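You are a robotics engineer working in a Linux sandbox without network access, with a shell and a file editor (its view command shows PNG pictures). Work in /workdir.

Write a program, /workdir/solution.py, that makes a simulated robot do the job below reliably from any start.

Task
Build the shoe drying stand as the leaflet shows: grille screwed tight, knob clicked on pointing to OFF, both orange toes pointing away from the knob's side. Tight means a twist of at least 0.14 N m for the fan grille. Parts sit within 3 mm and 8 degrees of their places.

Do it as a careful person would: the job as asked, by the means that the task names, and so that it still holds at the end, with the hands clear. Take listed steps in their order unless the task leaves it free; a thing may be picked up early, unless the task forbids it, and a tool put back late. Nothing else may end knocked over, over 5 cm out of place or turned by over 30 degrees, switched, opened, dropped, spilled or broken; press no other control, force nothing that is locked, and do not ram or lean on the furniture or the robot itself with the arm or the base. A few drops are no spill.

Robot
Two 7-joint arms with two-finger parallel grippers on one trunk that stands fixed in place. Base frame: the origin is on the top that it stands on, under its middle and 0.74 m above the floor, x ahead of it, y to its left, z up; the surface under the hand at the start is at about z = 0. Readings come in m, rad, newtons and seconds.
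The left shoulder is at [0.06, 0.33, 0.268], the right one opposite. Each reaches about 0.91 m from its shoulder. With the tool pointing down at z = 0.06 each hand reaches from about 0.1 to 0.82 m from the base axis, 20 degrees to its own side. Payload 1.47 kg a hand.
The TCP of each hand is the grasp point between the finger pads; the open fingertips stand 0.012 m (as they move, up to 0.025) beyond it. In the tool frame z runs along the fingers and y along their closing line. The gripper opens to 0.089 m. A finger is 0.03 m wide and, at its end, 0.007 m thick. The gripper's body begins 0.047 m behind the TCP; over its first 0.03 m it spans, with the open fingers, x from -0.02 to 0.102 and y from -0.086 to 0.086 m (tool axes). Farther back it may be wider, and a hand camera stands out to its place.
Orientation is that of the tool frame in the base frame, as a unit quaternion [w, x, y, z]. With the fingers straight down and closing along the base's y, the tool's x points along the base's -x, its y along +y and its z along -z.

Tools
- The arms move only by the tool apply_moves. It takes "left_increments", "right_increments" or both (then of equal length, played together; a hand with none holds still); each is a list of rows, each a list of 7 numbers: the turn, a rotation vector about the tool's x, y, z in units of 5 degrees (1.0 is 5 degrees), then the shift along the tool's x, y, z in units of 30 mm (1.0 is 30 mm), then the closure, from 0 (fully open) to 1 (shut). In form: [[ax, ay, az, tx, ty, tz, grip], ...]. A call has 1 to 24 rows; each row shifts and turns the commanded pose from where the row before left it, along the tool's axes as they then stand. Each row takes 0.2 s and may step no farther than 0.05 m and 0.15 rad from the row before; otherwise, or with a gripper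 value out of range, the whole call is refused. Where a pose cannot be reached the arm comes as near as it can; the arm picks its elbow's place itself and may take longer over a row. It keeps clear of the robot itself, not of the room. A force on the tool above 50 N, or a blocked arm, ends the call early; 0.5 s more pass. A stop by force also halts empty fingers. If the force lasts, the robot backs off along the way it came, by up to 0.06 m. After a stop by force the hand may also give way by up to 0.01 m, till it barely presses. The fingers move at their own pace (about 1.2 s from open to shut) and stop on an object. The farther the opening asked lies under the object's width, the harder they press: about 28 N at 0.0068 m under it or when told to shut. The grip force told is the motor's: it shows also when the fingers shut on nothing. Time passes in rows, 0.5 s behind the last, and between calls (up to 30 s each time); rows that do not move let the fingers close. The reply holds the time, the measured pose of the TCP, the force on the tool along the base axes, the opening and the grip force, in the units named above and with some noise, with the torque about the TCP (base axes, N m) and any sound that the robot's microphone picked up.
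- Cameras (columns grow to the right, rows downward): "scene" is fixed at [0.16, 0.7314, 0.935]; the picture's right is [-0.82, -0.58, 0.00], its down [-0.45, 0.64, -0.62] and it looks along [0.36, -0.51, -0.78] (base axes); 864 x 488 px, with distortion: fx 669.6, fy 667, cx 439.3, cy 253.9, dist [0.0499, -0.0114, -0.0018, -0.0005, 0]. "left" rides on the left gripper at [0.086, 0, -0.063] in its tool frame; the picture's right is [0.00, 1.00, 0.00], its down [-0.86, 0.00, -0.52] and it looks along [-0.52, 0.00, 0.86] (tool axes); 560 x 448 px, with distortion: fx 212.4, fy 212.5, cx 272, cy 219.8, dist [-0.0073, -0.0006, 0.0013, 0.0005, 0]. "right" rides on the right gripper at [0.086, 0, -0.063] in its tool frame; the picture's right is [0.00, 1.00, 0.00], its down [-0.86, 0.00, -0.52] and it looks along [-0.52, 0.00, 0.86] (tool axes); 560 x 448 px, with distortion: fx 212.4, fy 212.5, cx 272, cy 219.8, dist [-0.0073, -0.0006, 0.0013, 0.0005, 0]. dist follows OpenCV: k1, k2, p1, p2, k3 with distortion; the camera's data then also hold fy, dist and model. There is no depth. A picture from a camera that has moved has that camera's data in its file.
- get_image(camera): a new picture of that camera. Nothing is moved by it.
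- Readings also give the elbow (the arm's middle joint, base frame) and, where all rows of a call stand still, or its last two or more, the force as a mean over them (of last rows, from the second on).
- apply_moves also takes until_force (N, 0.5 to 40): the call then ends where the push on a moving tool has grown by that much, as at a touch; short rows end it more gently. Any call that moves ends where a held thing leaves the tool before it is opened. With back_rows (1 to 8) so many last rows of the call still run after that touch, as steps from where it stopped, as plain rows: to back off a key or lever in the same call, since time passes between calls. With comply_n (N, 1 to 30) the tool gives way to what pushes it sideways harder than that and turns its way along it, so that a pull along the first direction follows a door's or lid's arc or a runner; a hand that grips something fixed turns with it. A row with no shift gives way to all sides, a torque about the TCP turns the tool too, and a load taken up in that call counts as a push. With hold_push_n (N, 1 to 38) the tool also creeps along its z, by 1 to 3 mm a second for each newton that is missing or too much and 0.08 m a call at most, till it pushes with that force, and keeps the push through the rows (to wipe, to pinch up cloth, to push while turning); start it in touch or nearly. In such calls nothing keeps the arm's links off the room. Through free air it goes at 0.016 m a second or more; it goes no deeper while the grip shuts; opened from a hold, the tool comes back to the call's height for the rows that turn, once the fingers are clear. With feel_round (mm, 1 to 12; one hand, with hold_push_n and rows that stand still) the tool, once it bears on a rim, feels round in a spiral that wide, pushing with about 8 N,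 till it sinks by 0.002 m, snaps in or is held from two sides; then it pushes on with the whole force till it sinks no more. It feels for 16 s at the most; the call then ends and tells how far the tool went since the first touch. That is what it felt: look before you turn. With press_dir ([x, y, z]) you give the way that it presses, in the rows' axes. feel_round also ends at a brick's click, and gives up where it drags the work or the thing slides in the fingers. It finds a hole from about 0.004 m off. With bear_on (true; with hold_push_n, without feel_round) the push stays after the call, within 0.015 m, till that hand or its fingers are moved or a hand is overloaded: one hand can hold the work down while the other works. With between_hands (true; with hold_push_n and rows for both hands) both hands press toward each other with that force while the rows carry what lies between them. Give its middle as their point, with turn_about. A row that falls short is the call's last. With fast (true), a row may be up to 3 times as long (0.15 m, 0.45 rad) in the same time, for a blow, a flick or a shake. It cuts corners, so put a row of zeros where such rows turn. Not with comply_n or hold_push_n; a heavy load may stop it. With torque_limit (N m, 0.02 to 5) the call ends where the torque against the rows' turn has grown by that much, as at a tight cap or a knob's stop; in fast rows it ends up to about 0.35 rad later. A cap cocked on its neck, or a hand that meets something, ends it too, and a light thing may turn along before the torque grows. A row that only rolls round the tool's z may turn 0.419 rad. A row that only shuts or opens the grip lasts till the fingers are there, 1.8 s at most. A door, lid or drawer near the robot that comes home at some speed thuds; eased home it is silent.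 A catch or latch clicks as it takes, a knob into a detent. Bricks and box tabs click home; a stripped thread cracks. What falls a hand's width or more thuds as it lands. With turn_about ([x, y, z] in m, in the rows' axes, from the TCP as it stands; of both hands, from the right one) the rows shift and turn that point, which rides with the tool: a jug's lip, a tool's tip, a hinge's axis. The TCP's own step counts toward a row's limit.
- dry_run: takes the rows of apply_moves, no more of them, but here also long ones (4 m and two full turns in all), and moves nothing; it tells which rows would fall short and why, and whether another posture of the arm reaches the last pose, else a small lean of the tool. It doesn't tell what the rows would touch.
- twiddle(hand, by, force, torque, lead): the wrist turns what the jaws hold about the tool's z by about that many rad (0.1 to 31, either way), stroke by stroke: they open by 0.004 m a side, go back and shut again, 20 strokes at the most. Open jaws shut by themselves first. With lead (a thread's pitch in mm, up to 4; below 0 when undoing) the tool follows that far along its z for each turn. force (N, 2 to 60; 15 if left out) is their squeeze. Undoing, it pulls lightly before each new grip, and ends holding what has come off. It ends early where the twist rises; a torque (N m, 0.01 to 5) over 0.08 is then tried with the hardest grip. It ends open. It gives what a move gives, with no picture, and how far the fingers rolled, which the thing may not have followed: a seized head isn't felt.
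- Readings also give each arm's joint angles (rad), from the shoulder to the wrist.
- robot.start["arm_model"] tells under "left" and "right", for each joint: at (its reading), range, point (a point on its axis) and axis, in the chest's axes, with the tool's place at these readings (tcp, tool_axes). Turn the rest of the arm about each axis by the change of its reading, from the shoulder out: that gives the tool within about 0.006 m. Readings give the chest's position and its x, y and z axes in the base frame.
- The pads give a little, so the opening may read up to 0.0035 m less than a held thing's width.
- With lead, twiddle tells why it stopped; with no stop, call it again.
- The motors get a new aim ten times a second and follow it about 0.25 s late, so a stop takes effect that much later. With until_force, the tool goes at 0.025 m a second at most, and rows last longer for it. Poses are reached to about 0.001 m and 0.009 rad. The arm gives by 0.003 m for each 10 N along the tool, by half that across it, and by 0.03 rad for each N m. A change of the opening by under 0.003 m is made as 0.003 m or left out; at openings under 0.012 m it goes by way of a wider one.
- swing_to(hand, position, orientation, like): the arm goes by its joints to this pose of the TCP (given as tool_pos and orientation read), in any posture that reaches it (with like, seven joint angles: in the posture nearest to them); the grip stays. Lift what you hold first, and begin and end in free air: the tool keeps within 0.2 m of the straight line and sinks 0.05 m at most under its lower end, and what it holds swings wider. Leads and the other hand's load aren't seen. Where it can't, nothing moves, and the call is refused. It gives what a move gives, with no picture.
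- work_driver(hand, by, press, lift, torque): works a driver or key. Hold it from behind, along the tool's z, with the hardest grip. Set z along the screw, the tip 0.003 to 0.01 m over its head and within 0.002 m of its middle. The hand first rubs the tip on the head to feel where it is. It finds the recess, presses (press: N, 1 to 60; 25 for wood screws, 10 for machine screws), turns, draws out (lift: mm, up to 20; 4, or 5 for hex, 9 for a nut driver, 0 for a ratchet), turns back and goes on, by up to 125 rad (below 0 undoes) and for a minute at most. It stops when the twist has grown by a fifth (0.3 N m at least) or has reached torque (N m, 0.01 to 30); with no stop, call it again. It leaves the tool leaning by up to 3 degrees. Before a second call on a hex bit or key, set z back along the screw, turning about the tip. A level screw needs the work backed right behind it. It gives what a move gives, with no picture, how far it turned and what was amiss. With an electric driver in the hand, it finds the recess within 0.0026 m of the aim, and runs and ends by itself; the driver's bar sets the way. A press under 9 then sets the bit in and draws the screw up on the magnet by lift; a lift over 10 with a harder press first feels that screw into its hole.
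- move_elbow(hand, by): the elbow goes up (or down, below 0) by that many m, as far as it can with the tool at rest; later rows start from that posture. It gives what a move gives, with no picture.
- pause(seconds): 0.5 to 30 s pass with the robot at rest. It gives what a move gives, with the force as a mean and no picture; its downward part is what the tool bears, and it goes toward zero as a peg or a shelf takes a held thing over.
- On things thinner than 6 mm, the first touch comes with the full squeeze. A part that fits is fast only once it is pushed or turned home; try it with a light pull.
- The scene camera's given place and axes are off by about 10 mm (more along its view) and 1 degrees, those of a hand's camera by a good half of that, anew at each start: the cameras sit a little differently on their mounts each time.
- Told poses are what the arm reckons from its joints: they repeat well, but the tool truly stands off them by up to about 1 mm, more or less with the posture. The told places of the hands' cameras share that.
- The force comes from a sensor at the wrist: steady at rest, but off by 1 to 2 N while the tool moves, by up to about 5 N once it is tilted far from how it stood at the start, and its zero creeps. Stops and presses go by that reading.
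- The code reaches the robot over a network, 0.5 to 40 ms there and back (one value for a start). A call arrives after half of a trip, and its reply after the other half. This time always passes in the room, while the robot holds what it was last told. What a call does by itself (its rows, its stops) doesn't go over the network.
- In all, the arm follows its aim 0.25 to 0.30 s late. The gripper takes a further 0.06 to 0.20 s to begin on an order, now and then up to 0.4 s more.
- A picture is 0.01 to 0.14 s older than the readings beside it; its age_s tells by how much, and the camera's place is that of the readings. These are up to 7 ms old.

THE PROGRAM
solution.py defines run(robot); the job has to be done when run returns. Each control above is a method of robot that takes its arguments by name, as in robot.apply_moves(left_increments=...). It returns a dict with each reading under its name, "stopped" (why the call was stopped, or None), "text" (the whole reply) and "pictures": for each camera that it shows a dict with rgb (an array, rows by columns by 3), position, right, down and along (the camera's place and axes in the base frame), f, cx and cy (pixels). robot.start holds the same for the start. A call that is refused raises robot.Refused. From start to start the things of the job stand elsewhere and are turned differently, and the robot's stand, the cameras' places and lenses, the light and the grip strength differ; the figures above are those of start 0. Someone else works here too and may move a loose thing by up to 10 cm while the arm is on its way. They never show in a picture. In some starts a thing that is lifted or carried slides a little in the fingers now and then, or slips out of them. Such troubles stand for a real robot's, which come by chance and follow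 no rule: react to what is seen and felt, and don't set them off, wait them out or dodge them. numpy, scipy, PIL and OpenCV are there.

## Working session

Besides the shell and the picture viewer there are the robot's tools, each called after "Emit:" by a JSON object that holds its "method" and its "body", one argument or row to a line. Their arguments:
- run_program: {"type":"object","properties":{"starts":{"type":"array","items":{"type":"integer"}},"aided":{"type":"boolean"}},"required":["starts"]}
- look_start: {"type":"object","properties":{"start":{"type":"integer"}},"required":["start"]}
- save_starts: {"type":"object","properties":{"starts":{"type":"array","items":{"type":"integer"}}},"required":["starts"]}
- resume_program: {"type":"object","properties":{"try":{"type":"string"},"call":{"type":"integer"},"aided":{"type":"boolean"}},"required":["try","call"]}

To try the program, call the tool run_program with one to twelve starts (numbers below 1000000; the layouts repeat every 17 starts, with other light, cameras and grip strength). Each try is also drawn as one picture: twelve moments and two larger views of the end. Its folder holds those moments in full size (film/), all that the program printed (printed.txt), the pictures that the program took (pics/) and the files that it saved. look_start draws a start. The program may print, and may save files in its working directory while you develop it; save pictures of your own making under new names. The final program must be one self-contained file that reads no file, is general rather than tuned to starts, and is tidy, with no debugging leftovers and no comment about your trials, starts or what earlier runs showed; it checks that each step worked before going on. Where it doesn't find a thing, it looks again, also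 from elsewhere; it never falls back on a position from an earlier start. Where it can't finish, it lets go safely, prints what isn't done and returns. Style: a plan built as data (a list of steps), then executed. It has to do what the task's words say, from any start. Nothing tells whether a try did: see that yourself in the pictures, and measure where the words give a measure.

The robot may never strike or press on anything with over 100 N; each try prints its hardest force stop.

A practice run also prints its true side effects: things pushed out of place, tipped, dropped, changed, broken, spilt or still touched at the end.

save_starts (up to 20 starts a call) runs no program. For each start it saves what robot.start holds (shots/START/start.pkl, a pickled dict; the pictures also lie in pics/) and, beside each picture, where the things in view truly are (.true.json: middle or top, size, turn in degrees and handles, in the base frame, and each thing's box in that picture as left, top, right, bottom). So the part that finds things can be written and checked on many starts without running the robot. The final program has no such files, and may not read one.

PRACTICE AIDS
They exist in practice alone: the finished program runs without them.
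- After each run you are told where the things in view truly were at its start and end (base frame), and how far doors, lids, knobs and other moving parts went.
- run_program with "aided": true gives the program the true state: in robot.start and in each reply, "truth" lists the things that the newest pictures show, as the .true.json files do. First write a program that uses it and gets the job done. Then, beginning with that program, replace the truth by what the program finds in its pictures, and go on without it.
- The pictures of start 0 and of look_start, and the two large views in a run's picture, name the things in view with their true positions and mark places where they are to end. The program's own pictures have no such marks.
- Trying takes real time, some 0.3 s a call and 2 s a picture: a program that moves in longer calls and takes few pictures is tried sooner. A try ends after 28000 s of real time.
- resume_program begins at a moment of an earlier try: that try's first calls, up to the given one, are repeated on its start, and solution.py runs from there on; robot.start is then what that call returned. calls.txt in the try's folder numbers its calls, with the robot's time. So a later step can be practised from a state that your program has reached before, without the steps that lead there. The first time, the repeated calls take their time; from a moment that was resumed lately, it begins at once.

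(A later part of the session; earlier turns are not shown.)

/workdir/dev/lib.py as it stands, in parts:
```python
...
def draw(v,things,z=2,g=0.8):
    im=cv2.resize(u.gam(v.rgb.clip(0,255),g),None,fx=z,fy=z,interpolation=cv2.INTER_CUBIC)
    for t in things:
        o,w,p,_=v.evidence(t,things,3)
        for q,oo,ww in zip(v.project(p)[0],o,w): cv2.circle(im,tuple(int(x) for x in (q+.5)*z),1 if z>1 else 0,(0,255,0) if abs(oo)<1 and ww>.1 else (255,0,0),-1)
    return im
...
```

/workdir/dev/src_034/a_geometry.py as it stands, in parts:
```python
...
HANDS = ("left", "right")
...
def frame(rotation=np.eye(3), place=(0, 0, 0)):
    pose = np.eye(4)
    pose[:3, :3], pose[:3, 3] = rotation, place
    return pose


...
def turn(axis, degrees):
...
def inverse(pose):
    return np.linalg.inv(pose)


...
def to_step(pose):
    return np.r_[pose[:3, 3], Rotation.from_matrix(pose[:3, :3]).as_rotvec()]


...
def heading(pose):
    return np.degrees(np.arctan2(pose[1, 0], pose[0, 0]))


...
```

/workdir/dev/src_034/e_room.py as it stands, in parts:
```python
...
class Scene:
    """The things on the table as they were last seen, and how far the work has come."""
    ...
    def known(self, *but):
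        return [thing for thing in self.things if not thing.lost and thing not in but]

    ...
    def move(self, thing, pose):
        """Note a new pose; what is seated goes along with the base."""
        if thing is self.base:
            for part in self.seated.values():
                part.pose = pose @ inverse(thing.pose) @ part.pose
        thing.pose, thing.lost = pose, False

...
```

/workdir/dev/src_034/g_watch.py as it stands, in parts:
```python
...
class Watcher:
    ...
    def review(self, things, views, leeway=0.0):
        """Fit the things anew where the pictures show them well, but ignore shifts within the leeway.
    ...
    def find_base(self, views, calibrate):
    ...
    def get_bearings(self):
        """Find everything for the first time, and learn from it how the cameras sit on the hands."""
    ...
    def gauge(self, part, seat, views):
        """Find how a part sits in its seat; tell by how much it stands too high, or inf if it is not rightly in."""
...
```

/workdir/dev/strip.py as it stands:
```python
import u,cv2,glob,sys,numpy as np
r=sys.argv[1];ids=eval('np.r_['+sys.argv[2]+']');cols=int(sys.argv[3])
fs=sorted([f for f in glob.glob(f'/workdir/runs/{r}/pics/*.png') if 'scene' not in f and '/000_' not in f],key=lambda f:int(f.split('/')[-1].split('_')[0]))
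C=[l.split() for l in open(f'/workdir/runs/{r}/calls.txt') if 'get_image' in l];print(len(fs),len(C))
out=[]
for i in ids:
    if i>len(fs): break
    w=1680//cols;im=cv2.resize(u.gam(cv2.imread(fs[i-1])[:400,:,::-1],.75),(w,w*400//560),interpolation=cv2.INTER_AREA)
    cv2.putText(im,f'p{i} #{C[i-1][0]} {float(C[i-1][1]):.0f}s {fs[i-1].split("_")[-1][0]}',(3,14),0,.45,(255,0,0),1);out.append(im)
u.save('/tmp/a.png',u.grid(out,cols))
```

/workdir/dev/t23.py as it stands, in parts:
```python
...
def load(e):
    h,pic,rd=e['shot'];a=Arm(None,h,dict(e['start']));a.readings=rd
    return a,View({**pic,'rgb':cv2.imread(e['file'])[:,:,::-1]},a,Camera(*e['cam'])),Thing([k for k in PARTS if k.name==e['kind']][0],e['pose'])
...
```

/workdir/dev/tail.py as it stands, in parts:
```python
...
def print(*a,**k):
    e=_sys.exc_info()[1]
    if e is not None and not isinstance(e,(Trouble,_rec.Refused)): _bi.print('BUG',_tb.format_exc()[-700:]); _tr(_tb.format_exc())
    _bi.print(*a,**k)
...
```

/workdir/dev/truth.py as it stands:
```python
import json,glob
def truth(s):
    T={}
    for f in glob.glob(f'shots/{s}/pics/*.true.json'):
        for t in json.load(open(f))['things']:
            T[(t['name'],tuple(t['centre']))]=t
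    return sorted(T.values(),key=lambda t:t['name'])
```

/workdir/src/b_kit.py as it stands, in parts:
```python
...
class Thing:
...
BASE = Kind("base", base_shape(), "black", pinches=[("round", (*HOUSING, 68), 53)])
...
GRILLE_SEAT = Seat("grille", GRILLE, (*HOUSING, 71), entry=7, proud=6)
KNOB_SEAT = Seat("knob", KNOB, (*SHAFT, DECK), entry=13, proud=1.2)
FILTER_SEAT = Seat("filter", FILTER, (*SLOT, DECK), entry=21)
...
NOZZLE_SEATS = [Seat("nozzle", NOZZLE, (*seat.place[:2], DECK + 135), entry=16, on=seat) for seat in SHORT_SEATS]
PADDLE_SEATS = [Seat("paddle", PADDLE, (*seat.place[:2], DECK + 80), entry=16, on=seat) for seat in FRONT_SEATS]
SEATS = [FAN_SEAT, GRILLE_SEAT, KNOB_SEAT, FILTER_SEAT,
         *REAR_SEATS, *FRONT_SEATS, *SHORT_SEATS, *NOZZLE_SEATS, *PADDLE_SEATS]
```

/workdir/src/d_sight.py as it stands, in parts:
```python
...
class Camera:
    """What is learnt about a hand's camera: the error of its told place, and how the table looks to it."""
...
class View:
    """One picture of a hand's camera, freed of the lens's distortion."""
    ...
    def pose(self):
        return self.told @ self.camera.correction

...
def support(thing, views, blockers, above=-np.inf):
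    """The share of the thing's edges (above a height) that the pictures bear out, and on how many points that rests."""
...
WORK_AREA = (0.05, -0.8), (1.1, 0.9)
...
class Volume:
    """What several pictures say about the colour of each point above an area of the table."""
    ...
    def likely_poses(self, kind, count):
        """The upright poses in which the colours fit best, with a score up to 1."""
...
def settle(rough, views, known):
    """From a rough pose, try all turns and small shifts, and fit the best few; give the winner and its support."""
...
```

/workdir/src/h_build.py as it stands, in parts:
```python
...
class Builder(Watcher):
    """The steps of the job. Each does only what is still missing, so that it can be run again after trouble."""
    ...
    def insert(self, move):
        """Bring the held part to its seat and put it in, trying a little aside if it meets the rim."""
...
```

```bash
cd /workdir; cat src/d_sight.py
```

```text
# ---------------------------------------------------------------- fitting shapes to pictures

ON_TOP = np.array([0.02, 0.02, 0, 0, 0, 0.5])      # how far a pose may be off: shifts (m) and turns (rad)
ANYHOW = np.array([0.02] * 3 + [0.5] * 3)
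CAMERA_DOUBT = np.array([0.008] * 3 + [0.012] * 3)


@dataclass(eq=False)
class Camera:
    """What is learnt about a hand's camera: the error of its told place, and how the table looks to it."""
    correction: np.ndarray = field(default_factory=lambda: np.eye(4))
    table_colour: np.ndarray = None


class View:
    """One picture of a hand's camera, freed of the lens's distortion."""

    def __init__(self, picture, arm, camera):
        axes = np.array([picture["right"], picture["down"], picture["along"]]).T
        self.told = frame(Rotation.from_matrix(axes).as_matrix(), picture["position"])
        self.camera = camera
        self.gripper = Thing(Kind("hand", hand_shape(round(arm.opening / MM)), "black"), arm.pose)
        self.focal = picture["f"]
        self.lens = np.array([[self.focal, 0, picture["cx"]], [0, picture.get("fy", self.focal), picture["cy"]],
                              [0, 0, 1]])
        self.size = picture["rgb"].shape[1::-1]
        maps = cv2.initUndistortRectifyMap(self.lens, np.array(picture.get("dist", np.zeros(5))), None, self.lens,
                                           self.size, cv2.CV_32FC1)
        smooth = cv2.GaussianBlur(np.asarray(picture["rgb"], np.float32), (0, 0), 0.6)
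        rgb = cv2.remap(smooth, *maps, cv2.INTER_CUBIC, borderMode=cv2.BORDER_REPLICATE).clip(0, 255)
        red, green, blue = cv2.split(rgb)
        self.rgb = rgb.astype(np.float16)
        self.channels = cv2.merge([(red + green + blue) / 3, red - green, (red + green) / 2 - blue])
        self.kept_slopes = {}

    @property
    def pose(self):
        return self.told @ self.camera.correction

    def colours(self):
        """For each named colour, a picture of where it is seen; all are judged against the table's."""
        relative = (self.rgb.astype(np.float32) + 4) / (self.camera.table_colour + 4)
        red, green, blue = cv2.split(np.log(relative))
        light, redness, blueness = relative.mean(2), red - green, blue - (red + green) / 2
        rough = cv2.morphologyEx(light, cv2.MORPH_GRADIENT, np.ones((5, 5))) > 0.12
        neutral = (abs(redness) < 0.2) & (blueness > -0.25) & (blueness < 0.5)
        bare = neutral & (light > 0.6) & (blueness < 0.16) & ~rough
        table = (abs(redness) < 0.15) & (light > 0.6) & (blueness > -0.35) & (blueness < 0.14)
        masks = {"table": table, "black": light < 0.33, "white": neutral & (light > 0.55) & ~bare,
                 "grey": neutral & (light > 0.25) & (light < 0.85) & (blueness > 0.04) & ~bare,
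                 "pale": neutral & (light > 0.15) & ~bare, "light": neutral & (light > 0.65),
                 "orange": redness > 0.35, "blue": (blueness > 0.55) & (redness < -0.25),
                 "green": (redness < -0.2) & (blueness < -0.1)}
        return {name: mask.astype(np.uint8) for name, mask in masks.items()}

    def lens_from(self, pose):
        """The matrix from points in a frame to pixels times depth."""
        return self.lens @ (inverse(self.pose) @ pose)[:3]

    def project(self, points):
        """The pixels of points, and whether they lie within the picture."""
        local = apply(self.lens_from(np.eye(4)), points)
        pixels = local[..., :2] / np.maximum(local[..., 2:], 0.005)
        return pixels, (local[..., 2] > 0.03) & ((pixels > 6) & (pixels < np.array(self.size) - 7)).all(-1)

    def uncovered(self, things):
        """A picture of where neither these things nor the gripper are seen."""
        mask = np.ones(self.size[::-1], np.uint8)
        for thing in [self.gripper, *things]:
            for solid in thing.kind.shape.solids:
                points = apply(self.lens_from(thing.pose), solid)
                front, behind = points[points[:, 2] > 0.01], points[points[:, 2] <= 0.01, None]
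                cut = front + (behind - front) * (front[:, 2:] - 0.01) / (front[:, 2:] - behind[..., 2:])
                points = np.vstack([front, *cut])
                if len(points):
                    pixels = (points[:, :2] / points[:, 2:]).round().astype(np.int32)
                    cv2.fillConvexPoly(mask, cv2.convexHull(pixels), 0)
        return cv2.erode(mask, np.ones((3, 3)))

    def unhidden(self, points, blockers):
        eye = self.pose[:3, 3]
        rays = points - eye
        directions, result = unit(rays), np.ones(len(points), bool)
        for thing in [self.gripper, *blockers]:
            shape, to_middle = thing.kind.shape, thing.middle - eye
            if (to_middle @ to_middle - np.maximum(directions @ to_middle, 0) ** 2 < shape.radius ** 2).any():
                result &= shape.hits(apply(inverse(thing.pose), eye), rays @ thing.pose[:3, :3], 0.0015).min(0) > 1
        return result

    def sees(self, points, blockers):
        points = np.atleast_2d(points)
        return self.project(points)[1] & self.unhidden(points, blockers)

    def pixel_size(self, point):
        return np.linalg.norm(point - self.pose[:3, 3]) / self.focal

    def contour(self, thing, blockers, spacing=2.0):
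        """Points on the thing's outline and marks that should show, their outward normals in the picture,
        and whether they belong to a mark."""
        kind, eye = thing.kind, apply(inverse(thing.pose), self.pose[:3, 3])
        on_side, close = abs(thing.pose[2, 2]) < 0.35, np.linalg.norm(eye - kind.shape.middle) < 0.165
        shape = (on_side and kind.on_side) or (close and kind.close_up) or kind.shape
        starts, ends = shape.points[shape.ends.T]
        toward = unit(starts - eye)
        facing, other_facing = dot(shape.face, toward), dot(shape.other_face, toward)
        edges = np.flatnonzero(np.where(shape.owner < 0, facing < -0.3, facing * other_facing < 0))
        lengths = np.linalg.norm(toward[edges] - unit(ends[edges] - eye), axis=1) * self.focal
        way = np.r_[0, np.cumsum(lengths)]
        steps = np.arange(spacing / 2, way[-1], spacing)
        index = np.searchsorted(way, steps) - 1
        edges, share = edges[index], (steps - way[index]) / lengths[index]
        along, outward, owner = (ends - starts)[edges], shape.outward[edges], shape.owner[edges]
        local, marked = starts[edges] + along * share[:, None], owner < 0

        entries = shape.hits(eye, local + outward * 0.0006 * ~marked[:, None] - eye)
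        entries[owner[~marked], np.flatnonzero(~marked)] = np.inf
        depth = (1 - entries.min(0, initial=np.inf)) * np.linalg.norm(local - eye, axis=1)
        points = apply(thing.pose, local)
        (pixels, onward, outer), inside = self.project(
            apply(thing.pose, np.stack([local, local + unit(along) * 1e-4, local + outward * 1e-4])))
        normals = unit(onward - pixels)[:, ::-1] * [1, -1]
        normals *= np.sign(dot(normals, outer - pixels))[:, None]
        shown = inside[0] & np.where(marked, depth < 0.006, np.isinf(depth))
        shown[shown] = self.unhidden(points[shown], [other for other in blockers if other is not thing])
        return points[shown], normals[shown], marked[shown]

    def edges_near(self, points, normals, marked, reach):
        """How far along its normal the best edge lies from each point (pixels), and how strong it is."""
        pixels = self.project(points)[0]
        offsets = np.arange(-reach - 1, reach + 1.01, 0.25)
        lines = pixels[:, None] + normals[:, None] * offsets[:, None]
        tangents = normals[:, None, ::-1] * [-1, 1]
        profiles = sum(cv2.remap(self.channels, (lines + side * tangents).astype(np.float32), None, cv2.INTER_CUBIC,
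                                 borderMode=cv2.BORDER_REPLICATE) for side in (-1, 0, 1)) / 3
        slopes, offsets = (profiles[:, 6:] - profiles[:, :-6]) / 1.5, offsets[4:-4]
        slopes = np.where(marked[:, None], np.maximum(slopes[..., 0], 0), np.linalg.norm(slopes, axis=2))
        before, here, after = slopes[:, :-2], slopes[:, 1:-1], slopes[:, 2:]
        peaks = here * ((here > before) & (here >= after))
        best = np.arange(len(points)), (peaks * np.exp(-0.5 * (offsets / (0.6 * reach)) ** 2)).argmax(1)
        fine = 0.125 * (before - after)[best] / np.minimum((before - 2 * here + after)[best], -1e-6)
        return offsets[best[1]] + np.clip(fine, -0.25, 0.25), peaks[best]

    def slopes(self, blur):
        """The blurred picture's slopes to the right and down, in 64ths. To spare memory, few blurs are kept."""
        if blur not in self.kept_slopes:
            smooth = cv2.GaussianBlur(self.channels, (0, 0), 0.7 * blur) if blur > 1 else self.channels
            new = [cv2.Scharr(smooth, -1, *order, scale=2 * blur).astype(np.int16) for order in ((1, 0), (0, 1))]
            self.kept_slopes = {key: kept for key, kept in self.kept_slopes.items() if key == 1} | {blur: new}
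        return self.kept_slopes[blur]

    def agreement(self, points, normals, marked, blur):
        """From 0 to 1, how well the picture's slopes at the points agree with edges that have these normals."""
        pixels = self.project(points)[0].astype(np.float32)
        right, down = (cv2.remap(slope, pixels, None, cv2.INTER_LINEAR) / np.float32(64) for slope in self.slopes(blur))
        across = right * normals[:, :1] + down * normals[:, 1:]
        share = dot(across, across) / (dot(right, right) + dot(down, down) + 9)
        return share ** 2 * (~marked | (across[..., 0] > 0))

    def colour_step(self, thing):
        """By how much more the thing's colour shows just within its outline than just without, up to 1."""
        points, normals, marked = self.contour(thing, [])
        pixels, shown = self.project(points)[0], self.colours[thing.kind.colour]
        within, without = (ndimage.map_coordinates(shown.T, (pixels + side * normals).T, order=0) for side in (-3, 3))
        return (1.0 * within - without)[~marked].sum() / ((~marked).sum() + 3)

    def evidence(self, thing, blockers, reach):
        """Offsets of the picture's edges from the thing's, their weights, and the change of each
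        offset with a shift of its point."""
        points, normals, marked = self.contour(thing, blockers, max(2.0, reach / 2))
        if len(points) < 6:
            return np.zeros(0), np.zeros(0), np.zeros((0, 3)), np.zeros((0, 3))
        offsets, strengths = self.edges_near(points, normals, marked, reach)
        local = apply(inverse(self.pose), points)
        rates = np.c_[normals, -dot(normals, local[:, :2]) / local[:, 2]] * self.focal / local[:, 2:]
        return offsets, np.clip((strengths - 1.5) / 8, 0, 1), points, rates @ self.pose[:3, :3].T


def leverage(points, rates, pivot):
    return np.c_[rates @ pivot[:3, :3], np.cross(points - pivot[:3, 3], rates) @ pivot[:3, :3]]


def fit(things, views, blockers, reaches, doubt=ON_TOP, pivot=None, calibrate=False):
    """Move the things till their edges lie on those in the pictures, looking ever less far for these.
    With a `pivot`, they move as one body about it. With `calibrate`, the cameras' places are corrected too."""
    cameras = list(dict.fromkeys(view.camera for view in views))
    bodies = [[thing] for thing in things] if pivot is None else [things]
    doubts = np.concatenate([doubt] * len(bodies) + [CAMERA_DOUBT * calibrate] * len(cameras))
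    free, moved = np.flatnonzero(doubts), np.zeros(len(doubts))
    for reach in reaches:
        matrix, pull, step = np.zeros((len(doubts), len(doubts))), np.zeros(len(doubts)), np.zeros(len(doubts))
        pivots = [shift(*body[0].pose[:3, 3]) if pivot is None else pivot for body in bodies]
        for (number, body), view in itertools.product(enumerate(bodies), views):
            offsets, weights, points, rates = map(np.concatenate, zip(*(
                view.evidence(thing, blockers, reach) for thing in body)))
            weights = weights / (1 + (4 * offsets / reach) ** 2)
            columns = np.r_[6 * number + np.arange(6), 6 * (len(bodies) + cameras.index(view.camera)) + np.arange(6)]
            slopes = np.c_[leverage(points, rates, pivots[number]), -leverage(points, rates, view.pose)]
            matrix[np.ix_(columns, columns)] += slopes.T @ (slopes * weights[:, None])
            pull[columns] += slopes.T @ (offsets * weights)
        stiffness = 4 / doubts[free] ** 2
        step[free] = np.linalg.solve(matrix[np.ix_(free, free)] + np.diag(stiffness),
                                     pull[free] - stiffness * moved[free])
        moved += step
        changes = [from_step(change) for change in step.reshape(-1, 6)]
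        for body, about, change in zip(bodies, pivots, changes):
            for thing in body:
                thing.pose = about @ change @ inverse(about) @ thing.pose
        for camera, change in zip(cameras, changes[len(bodies):]):
            camera.correction = camera.correction @ change


def support(thing, views, blockers, above=-np.inf):
    """The share of the thing's edges (above a height) that the pictures bear out, and on how many points that rests."""
    total = count = 0
    for view in views:
        contour = view.contour(thing, blockers)
        points, normals, marked = (column[contour[0][:, 2] > above] for column in contour)
        if len(points):
            slack = max(1.0, 0.0006 / view.pixel_size(thing.middle))
            offsets = view.edges_near(points, normals, marked, 2.5 * slack)[0]
            total += view.agreement(points[None], normals, marked, 1)[0] @ np.exp(-(offsets / slack / 1.4) ** 2)
            count += len(points)
    return total / (count + 3), count


# ---------------------------------------------------------------- searching

WORK_AREA = (0.05, -0.8), (1.1, 0.9)


def probes(kind):
    """Points that should show a certain colour when the thing stands on the table: (point, colour, weight)."""
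    shape = kind.shape
    result = [(np.array(point) * MM, colour, 0.5 / len(kind.spots)) for point, colour in kind.spots]
    if kind.colour is None:
        return result
    result += [(point, kind.colour, 1 / len(shape.inner)) for point in shape.inner]
    hull, middle = ConvexHull(shape.points[:, :2]), shape.middle * [1, 1, 0]
    for ray in circle(1, 0, steps=24):
        rates = np.maximum(hull.equations[:, :2] @ ray[:2], 1e-6)
        reach = ((0.015 - hull.equations @ [*middle[:2], 1]) / rates).min()
        result.append((middle + ray * reach, "table", 0.5 / 24))
    return result


def summits(scores, count, spacing):
    """So many cells that score best, each some cells apart from the others."""
    scores, (rows, columns) = scores.copy(), np.indices(scores.shape)
    for _ in range(count):
        i, j = np.unravel_index(scores.argmax(), scores.shape)
        scores[np.hypot(rows - i, columns - j) < spacing] = 0
        yield i, j


class Volume:
    """What several pictures say about the colour of each point above an area of the table."""

    def __init__(self, views, known, area, cell):
        self.views, self.cell, self.corner = views, cell, np.array(area[0], float)
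        self.counts = tuple(int(n) for n in np.ceil((np.array(area[1]) - self.corner) / cell))
        self.masks = [view.uncovered(known) for view in views]
        self.layers = {}

    def paint(self, view, mask, height, colour):
        """A picture that is 2 where the colour is seen, 1 where it is not, and 0 where the view is blocked."""
        return mask * (1 + view.colours[colour])

    def layer(self, height, colour):
        key = round(height / self.cell), colour
        if key not in self.layers:
            cells = np.array([[0, self.cell, self.corner[0]], [self.cell, 0, self.corner[1]],
                              [0, 0, key[0] * self.cell], [0, 0, 1]])
            rows, columns = np.ogrid[:self.counts[0], :self.counts[1]]
            votes, weights = 0.1, 0.4
            for view, mask in zip(self.views, self.masks):
                mapping = view.lens_from(np.eye(4)) @ cells
                depth = (mapping[2, 0] * columns + mapping[2, 1] * rows + mapping[2, 2]).astype(np.float32)
                seen = cv2.warpPerspective(self.paint(view, mask, height, colour), mapping, self.counts[::-1],
                                           flags=cv2.WARP_INVERSE_MAP | cv2.INTER_NEAREST)
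                weight = (seen > 0) * (depth > 0.03) * np.minimum(0.2 / (depth * depth + 1e-4), 2)
                votes, weights = votes + weight * (seen > 1), weights + weight
            self.layers[key] = votes / weights
        return self.layers[key]

    def likely_poses(self, kind, count):
        """The upright poses in which the colours fit best, with a score up to 1."""
        points = probes(kind)
        yaws = np.arange(0, kind.period or 1, np.clip(np.degrees(1.5 * self.cell / kind.shape.radius), 5, 15))
        scores = np.zeros((len(yaws), *self.counts), np.float32)
        margin = int(2 * kind.shape.radius / self.cell) + 8
        for point, colour, weight in points:
            layer = np.pad(self.layer(point[2], colour) * weight, margin)
            for score, yaw in zip(scores, yaws):
                i, j = (apply(turn("z", yaw), point)[:2] / self.cell).round().astype(int) + margin
                score += layer[i:i + self.counts[0], j:j + self.counts[1]]
        best = scores.max(0) / sum(weight for *_, weight in points)
        peaks = summits(best * (best == ndimage.maximum_filter(best, 7)), count, 4)
        return [(best[i, j], shift(*(self.corner + np.array([i, j]) * self.cell))
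                 @ turn("z", yaws[scores[:, i, j].argmax()])) for i, j in peaks]


def best_views(thing, views, blockers, count):
    """The views that show the thing largest and least hidden."""
    points = apply(thing.pose, thing.kind.shape.cloud[:: len(thing.kind.shape.cloud) // 12])
    others = [other for other in blockers if other is not thing]
    merit = {view: view.sees(points, others).mean() ** 2 / view.pixel_size(thing.middle) for view in views}
    return sorted((view for view in views if merit[view] > 0), key=merit.get, reverse=True)[:count]


def turned(thing, degrees):
    """The thing turned about the upright through its middle."""
    return Thing(thing.kind, shift(*thing.middle) @ turn("z", degrees) @ shift(*-thing.middle) @ thing.pose)


def slide(trial, views, blurs, blockers, offsets):
    """Shift a thing by that offset which lays its edges best on the blurred pictures'; tell how well they agree."""
    contours = [view.contour(trial, blockers, 2.5 * blur) for view, blur in zip(views, blurs)]
    total = sum(view.agreement(points + offsets[:, None], normals, marked, blur).sum(1)
                for view, blur, (points, normals, marked) in zip(views, blurs, contours) if len(points))
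    trial.pose = shift(*offsets[np.argmax(total)]) @ trial.pose
    return np.max(total) / (sum(len(points) for points, *_ in contours) + 3)


def shifts_to_try(thing, views, farthest):
    """Level shifts on a grid that suits the thing's size, and for each view the blur that suits the grid."""
    step = max(0.002, thing.kind.shape.radius / 28)
    span = round(min(thing.kind.shape.radius / 2, farthest) / step)
    offsets = block(range(-span, span + 1), range(-span, span + 1), [0]) * step
    return (offsets[np.linalg.norm(offsets, axis=1) < (span + 0.5) * step],
            [max(1, round(step / view.pixel_size(thing.middle))) for view in views])


def settle(rough, views, known):
    """From a rough pose, try all turns and small shifts, and fit the best few; give the winner and its support."""
    views = best_views(rough, views, known, 5)
    if not views:
        return rough, 0.0
    offsets, blurs = shifts_to_try(rough, views, 0.03)
    near = [other for other in known if other.kind.shape.radius > 0.1]
    trials = [turned(rough, angle) for angle in range(0, rough.kind.period or 1, 10)]
    scores = [slide(trial, views, blurs, near, offsets) for trial in trials]
    peaks = np.flatnonzero(scores == ndimage.maximum_filter1d(scores, 5, mode="wrap"))
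    trials = [trials[i] for i in sorted(peaks, key=lambda i: -scores[i])[:3]]
    reaches = np.geomspace(3 * max(blurs), 2.5, 2 + max(blurs))
    for trial in trials:
        fit([trial], views, known, reaches)
    supports = [support(trial, views, known)[0] for trial in trials]
    return trials[np.argmax(supports)], max(supports)


def overlap(one, other):
    """Whether a good part of one thing would lie within the other."""
    inner = (one.kind.shape.cloud[::5] + one.kind.shape.middle) / 2
    return (other.kind.shape.distance(apply(inverse(other.pose) @ one.pose, inner)) < 0).mean() > 0.15


def search(kind, count, views, known):
    """Up to so many things of a kind that stand on the table, other than the known ones."""
    volume = Volume(views, known, WORK_AREA, 0.008 if kind.shape.radius > 0.1 else 0.004)
    found = {}
    for colour_score, pose in volume.likely_poses(kind, count + 3):
        if colour_score < 0.55 or sum(score > 0.6 for score in found.values()) >= count:
            break
        thing, score = settle(Thing(kind, pose), views, known)
        rivals = [other for other in found if overlap(thing, other) or overlap(other, thing)]
        if score > max([0.36] + [found[other] for other in rivals]) and not any(overlap(thing, k) for k in known):
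            found = {other: found[other] for other in found if other not in rivals} | {thing: score}
    return sorted(found, key=found.get, reverse=True)[:count]
```

```bash
cd /workdir/dev; cat > off.py <<'EOF'
from lib import *
class FakeArm:
    def __init__(s,pose,opening): s.pose,s.opening=pose,opening
MOUNT=frame(Rotation.from_matrix(np.array([[0,1,0],[-.856,0,-.517],[-.517,0,.856]]).T).as_matrix(),[.086,0,-.063])
class Off:
    def __init__(s,d):
        s.d=d='/workdir/runs/'+d
        s.files=[f for f in sorted(glob.glob(d+'/pics/*.png'),key=lambda f:int(f.split('/')[-1].split('_')[0])) if not f.split('/')[-1].startswith('000')]
        s.cams={h:Camera() for h in HANDS}
    def view(s,p,opening=.0889):
        f=s.files[p-1];pic=json.load(open(f[:-4]+'.json'));h=f[:-4].split('_')[-1]
        C=frame(Rotation.from_matrix(np.array([pic['right'],pic['down'],pic['along']]).T).as_matrix(),pic['position'])
        return View({**pic,'rgb':cv2.imread(f)[:,:,::-1]},FakeArm(C@inverse(MOUNT),opening),s.cams[h])
    def bearings(s):
        V=[s.view(p) for p in range(1,15)]
        for c in s.cams.values(): c.table_colour=np.median([v.rgb[:220:4,::4] for v in V if v.camera is c],axis=(0,1,2))
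        W=Builder.__new__(Builder);W.scene=Scene([]);W.vouched=set();W.hold=None;W.survey=lambda:V
        W.get_bearings();s.W=W;return W
EOF
cat > /tmp/t1.py <<'EOF'
import sys;sys.path.insert(0,'/workdir/dev')
from off import *
O=Off('041_start67');W=O.bearings();sc=W.scene
pickle.dump({h:(c.correction,c.table_colour) for h,c in O.cams.items()},open('/tmp/c67.pkl','wb'))
V=[O.view(p,.032) for p in range(160,164)]
W.find_base(V,False);print(sc.base.pose[:3,3],heading(sc.base.pose))
free=list(sc.parts)
for seat in SEATS:
    p=next(q for q in free if q.kind is seat.kind);free.remove(p);p.pose=seat.pose(sc.base);p.lost=False;sc.seated[seat]=p
sc.fastened|={GRILLE_SEAT,KNOB_SEAT}
W.review([sc.base],V);print(sc.base.pose[:3,3],heading(sc.base.pose),sc.base.lost)
for seat in [*PADDLE_SEATS,*NOZZLE_SEATS,FILTER_SEAT]:
    p=sc.seated[seat];g=W.gauge(p,seat,V);print(seat.name,seat.entry,g*1000,support(p,V,sc.known(p)),to_step(inverse(seat.pose(sc.base))@p.pose)*[1e3,1e3,1e3,57,57,57])
cv2.imwrite('/tmp/a.png',np.vstack([np.hstack([draw(v,sc.known(sc.leaflet),2) for v in V[i:i+2]]) for i in (0,2)])[:,:,::-1])
EOF
python /tmp/t1.py
```

```text
[0.7  0.06 0.  ] -89.91245312160355
[0.7  0.06 0.  ] -89.91245312160355 True
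paddle 16 inf (np.float64(0.06652007429225988), 279) [0.12 0.17 2.26 0.   0.   5.  ]
paddle 16 inf (np.float64(0.12470992916131146), 368) [-1.63 -0.2  10.9   0.    0.   -1.7 ]
nozzle 16 inf (np.float64(0.16180468447162172), 182) [ 0.46  0.2  10.99  0.    0.   -1.95]
nozzle 16 inf (np.float64(0.052199765148289314), 398) [-0.16 -0.08  8.24  0.    0.    1.36]
filter 21 inf (np.float64(0.0603807765107144), 265) [ 0.18  0.12 22.81  0.    0.   -8.06]
```

View /tmp/a.png

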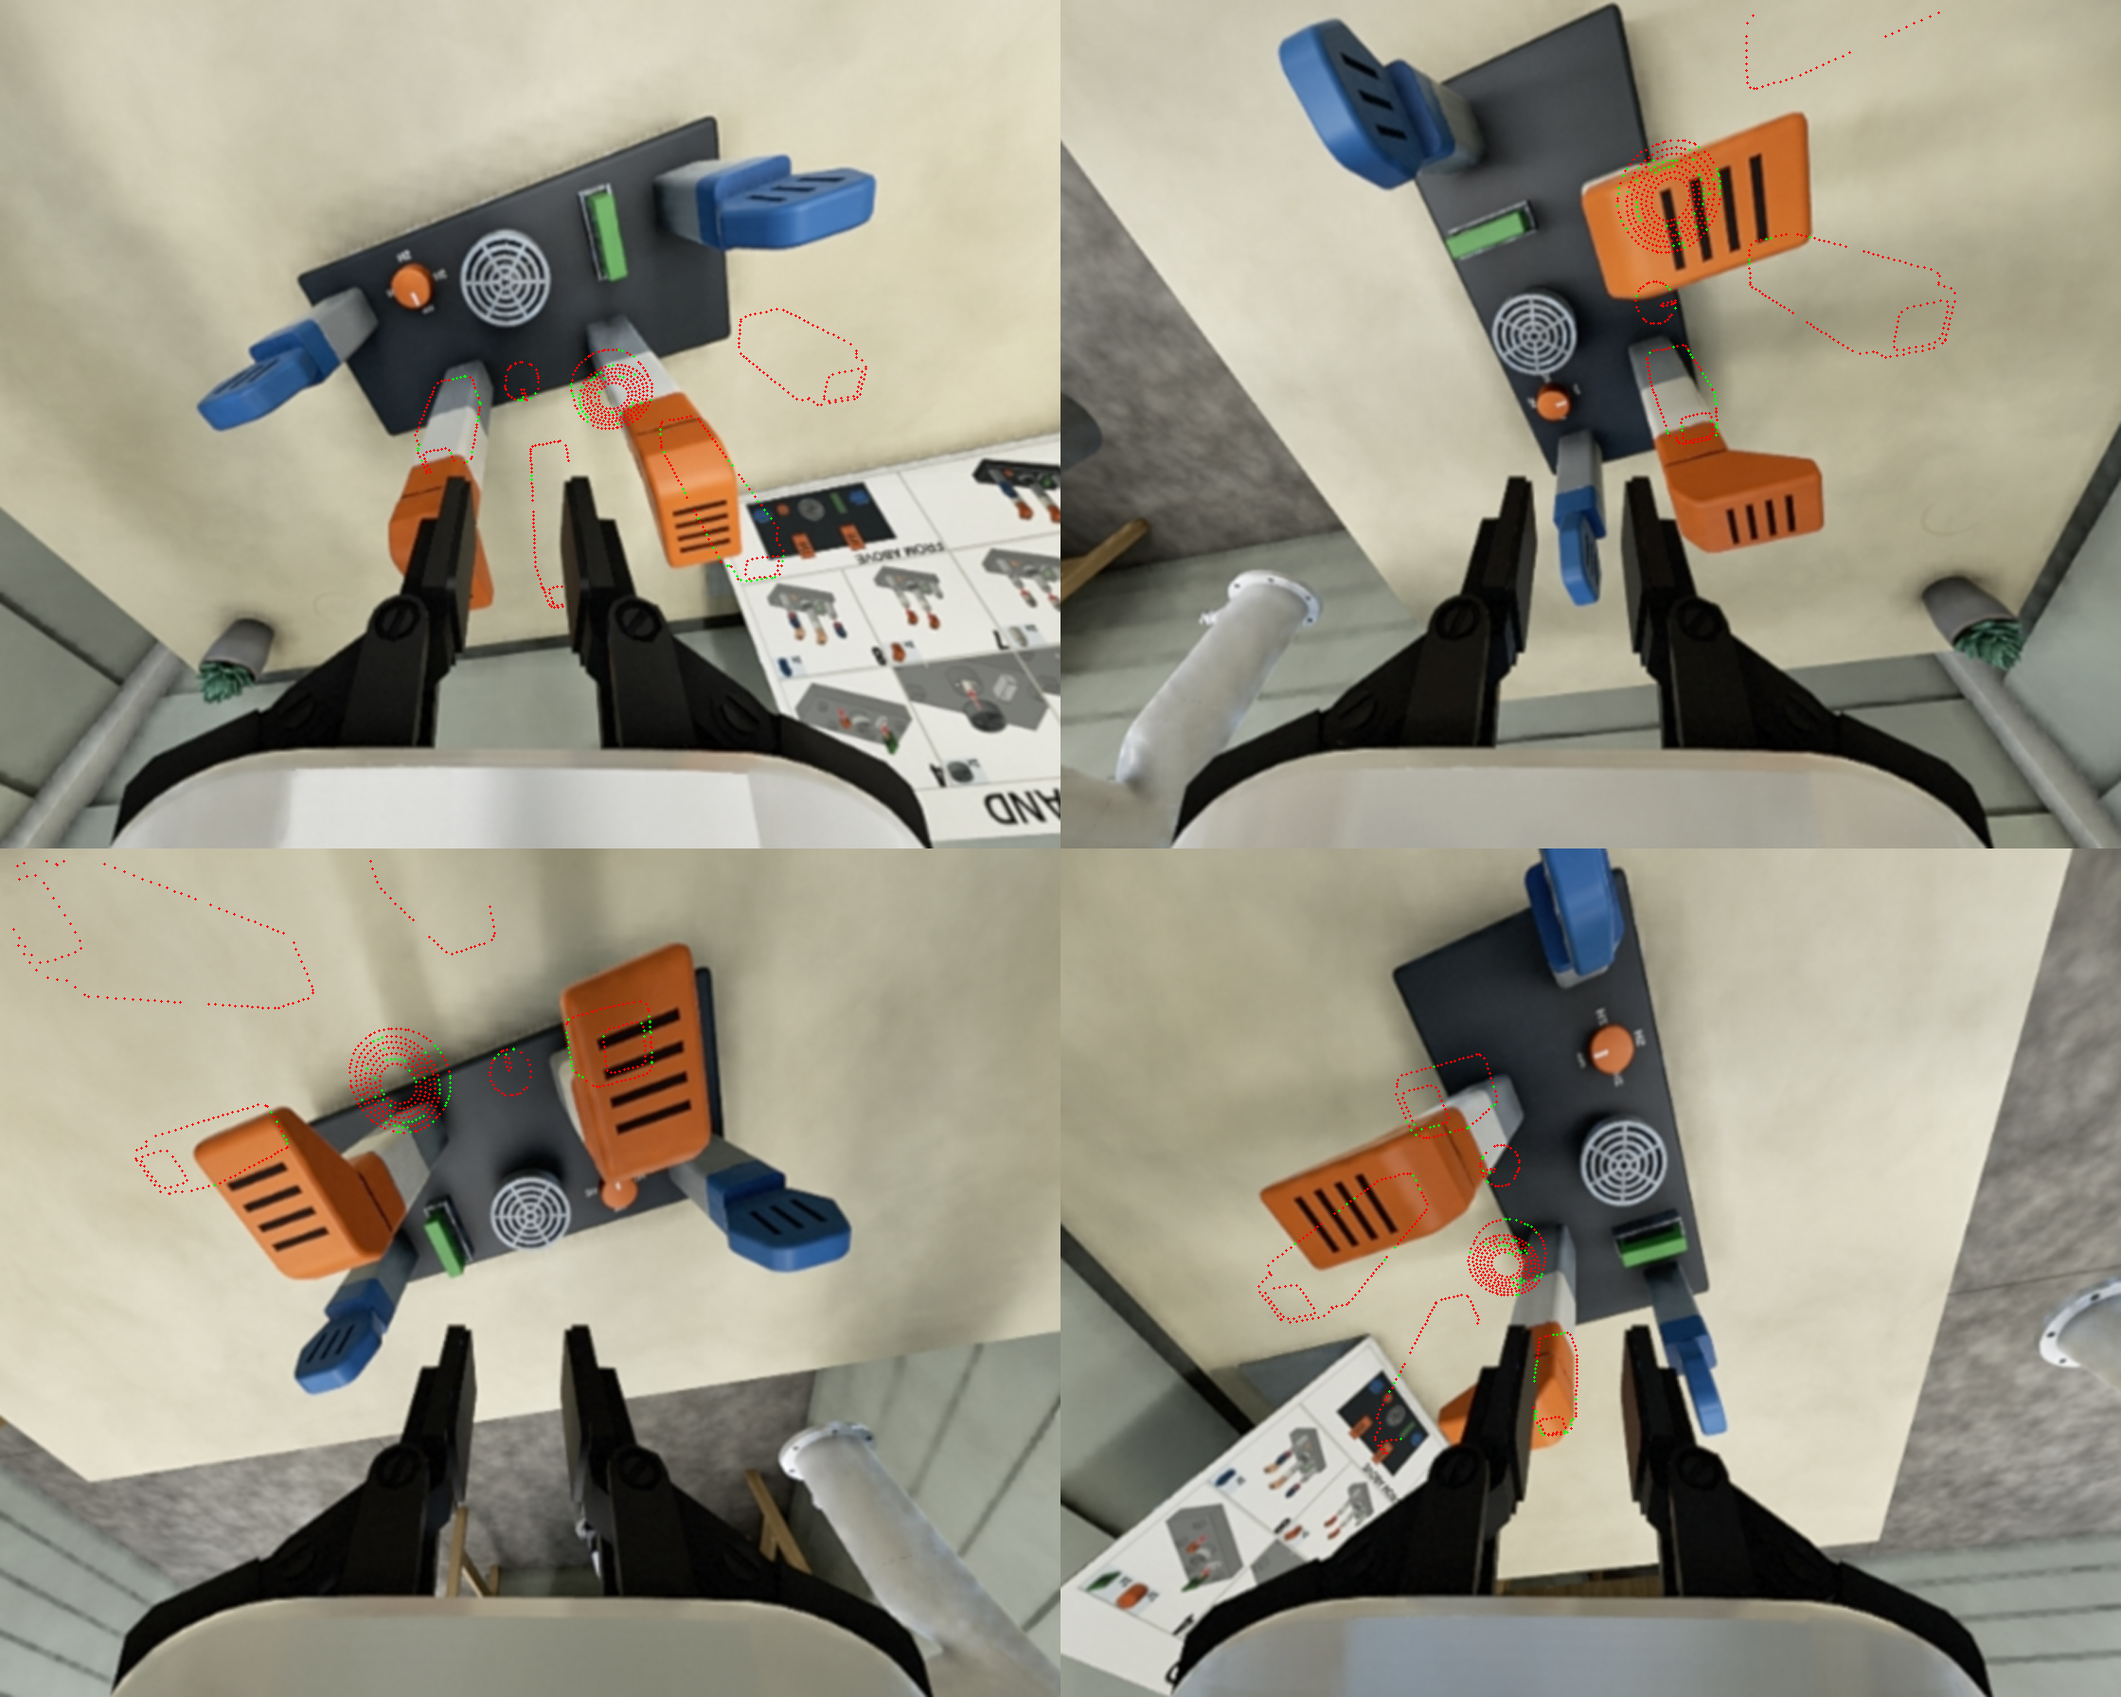

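```bash
cd /workdir/dev; cat > /tmp/t1.py <<'EOF'
import sys;sys.path.insert(0,'/workdir/dev')
from off import *
O=Off('041_start67');O.cams={h:Camera(*c) for h,c in pickle.load(open('/tmp/c67.pkl','rb')).items()}
W=Builder.__new__(Builder);W.scene=sc=Scene([]);W.vouched=set();W.hold=None
V=[O.view(p,.032) for p in range(160,164)]
for s,seed in Volume(V, [], WORK_AREA, 0.008).likely_poses(BASE, 2):
    print(s,seed[:3,3],heading(seed))
    t,q=settle(Thing(BASE, seed), V, []);print('  ',q,t.pose[:3,3],heading(t.pose))
seed=Volume(V, [], WORK_AREA, 0.008).likely_poses(BASE, 1)[0][1]
if heading(seed)>0: seed=seed@turn('z',180)
sc.move(sc.base,seed)
free=list(sc.parts)
for seat in SEATS:
    p=next(q for q in free if q.kind is seat.kind);free.remove(p);p.pose=seat.pose(sc.base);p.lost=False;sc.seated[seat]=p
sc.fastened|={GRILLE_SEAT,KNOB_SEAT}
for i in range(2): W.review([sc.base],V);print(sc.base.pose[:3,3],heading(sc.base.pose),sc.base.lost)
for seat in [*PADDLE_SEATS,*NOZZLE_SEATS,FILTER_SEAT]:
    p=sc.seated[seat];g=W.gauge(p,seat,V);print(seat.name,seat.entry,g*1000,support(p,V,sc.known(p)),to_step(inverse(seat.pose(sc.base))@p.pose)*[1e3,1e3,1e3,57,57,57])
cv2.imwrite('/tmp/a.png',np.vstack([np.hstack([draw(v,sc.things,2)[:700] for v in V[i:i+2]]) for i in (0,2)])[:,:,::-1])
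EOF
python /tmp/t1.py; python strip.py 041_start67 "150:160" 5; cp /tmp/a.png /tmp/b.png; python /tmp/t1.py >/dev/null
```

```text
0.5755039 [0.59 0.   0.  ] 80.0
   0.2499550370061907 [0.59 0.   0.  ] -83.53127763453635
0.54913265 [0.59 0.04 0.  ] 85.0
   0.27752949512047204 [0.59 0.   0.  ] -84.41855683874114
[0.59 0.   0.  ] -100.00000000000001 True
[0.59 0.   0.  ] -100.00000000000001 True
paddle 16 inf (np.float64(0.05018320588320539), 284) [ 0.07 -0.13 19.51  0.    0.    7.9 ]
paddle 16 inf (np.float64(0.09434011683759948), 309) [-0.15  0.48 14.76  0.    0.    0.29]
nozzle 16 inf (np.float64(0.07464407075595131), 783) [-0.09 -0.14 16.71  0.    0.   -0.9 ]
nozzle 16 inf (np.float64(0.04361927528023734), 759) [0.14 0.68 4.8  0.   0.   0.51]
filter 21 inf (np.float64(0.16318280750364694), 223) [ 0.22  0.01 -1.56  0.    0.   -2.75]
315 315
```

View /tmp/a.png

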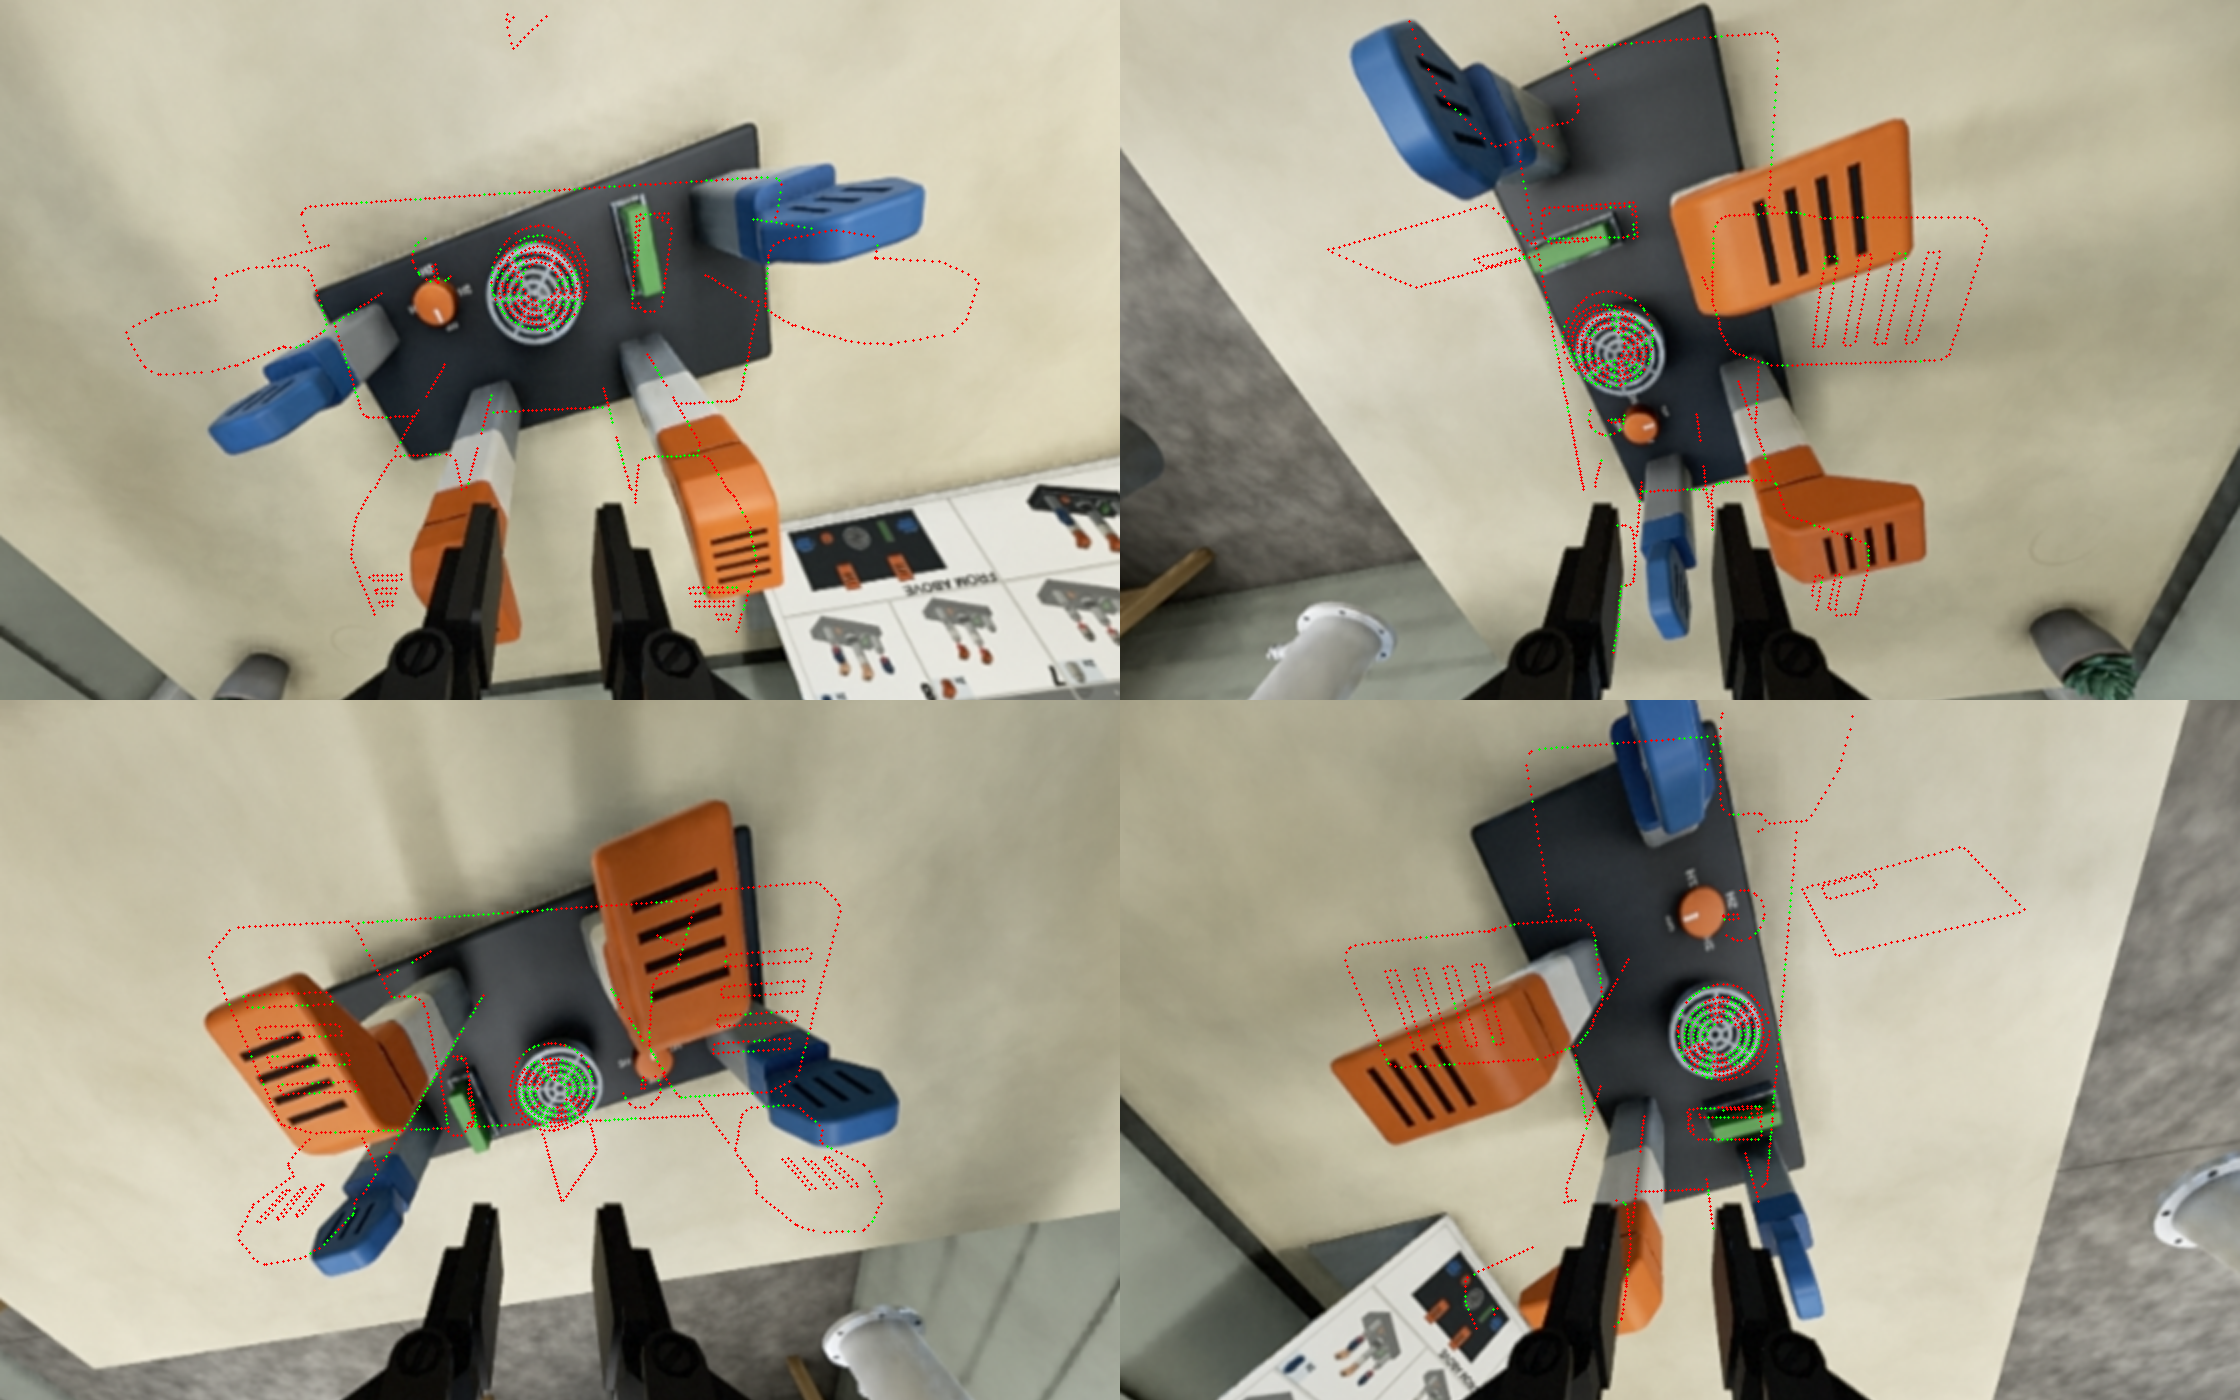

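```bash
cd /workdir/dev; sed -i "s/^if heading(seed)>0.*/seed=settle(Thing(BASE, seed), V, [])[0].pose/" /tmp/t1.py; python /tmp/t1.py
```

```text
0.5755039 [0.59 0.   0.  ] 80.0
   0.2499550370061907 [0.59 0.   0.  ] -83.53127763453635
0.54913265 [0.59 0.04 0.  ] 85.0
   0.27752949512047204 [0.59 0.   0.  ] -84.41855683874114
[0.59 0.   0.  ] -84.25565393005128 False
[0.59 0.   0.  ] -84.392921342711 False
paddle 16 3.663188671719275 (np.float64(0.4818358620011604), 374) [ 3.19  0.7   3.66  0.    0.   -1.91]
paddle 16 4.139468808135649 (np.float64(0.563934984811503), 340) [-2.12 -0.2   4.14  0.    0.   -0.13]
nozzle 16 2.2662882653132765 (np.float64(0.5139421627885669), 833) [ 1.34 -0.62  2.27  0.    0.   -0.18]
nozzle 16 2.5950666309671746 (np.float64(0.5312961875246027), 811) [-0.86 -2.15  2.6   0.    0.    0.32]
filter 21 7.61188532389663 (np.float64(0.5990539334819189), 150) [ 1.21 -0.06  7.61  0.    0.   -0.08]
```

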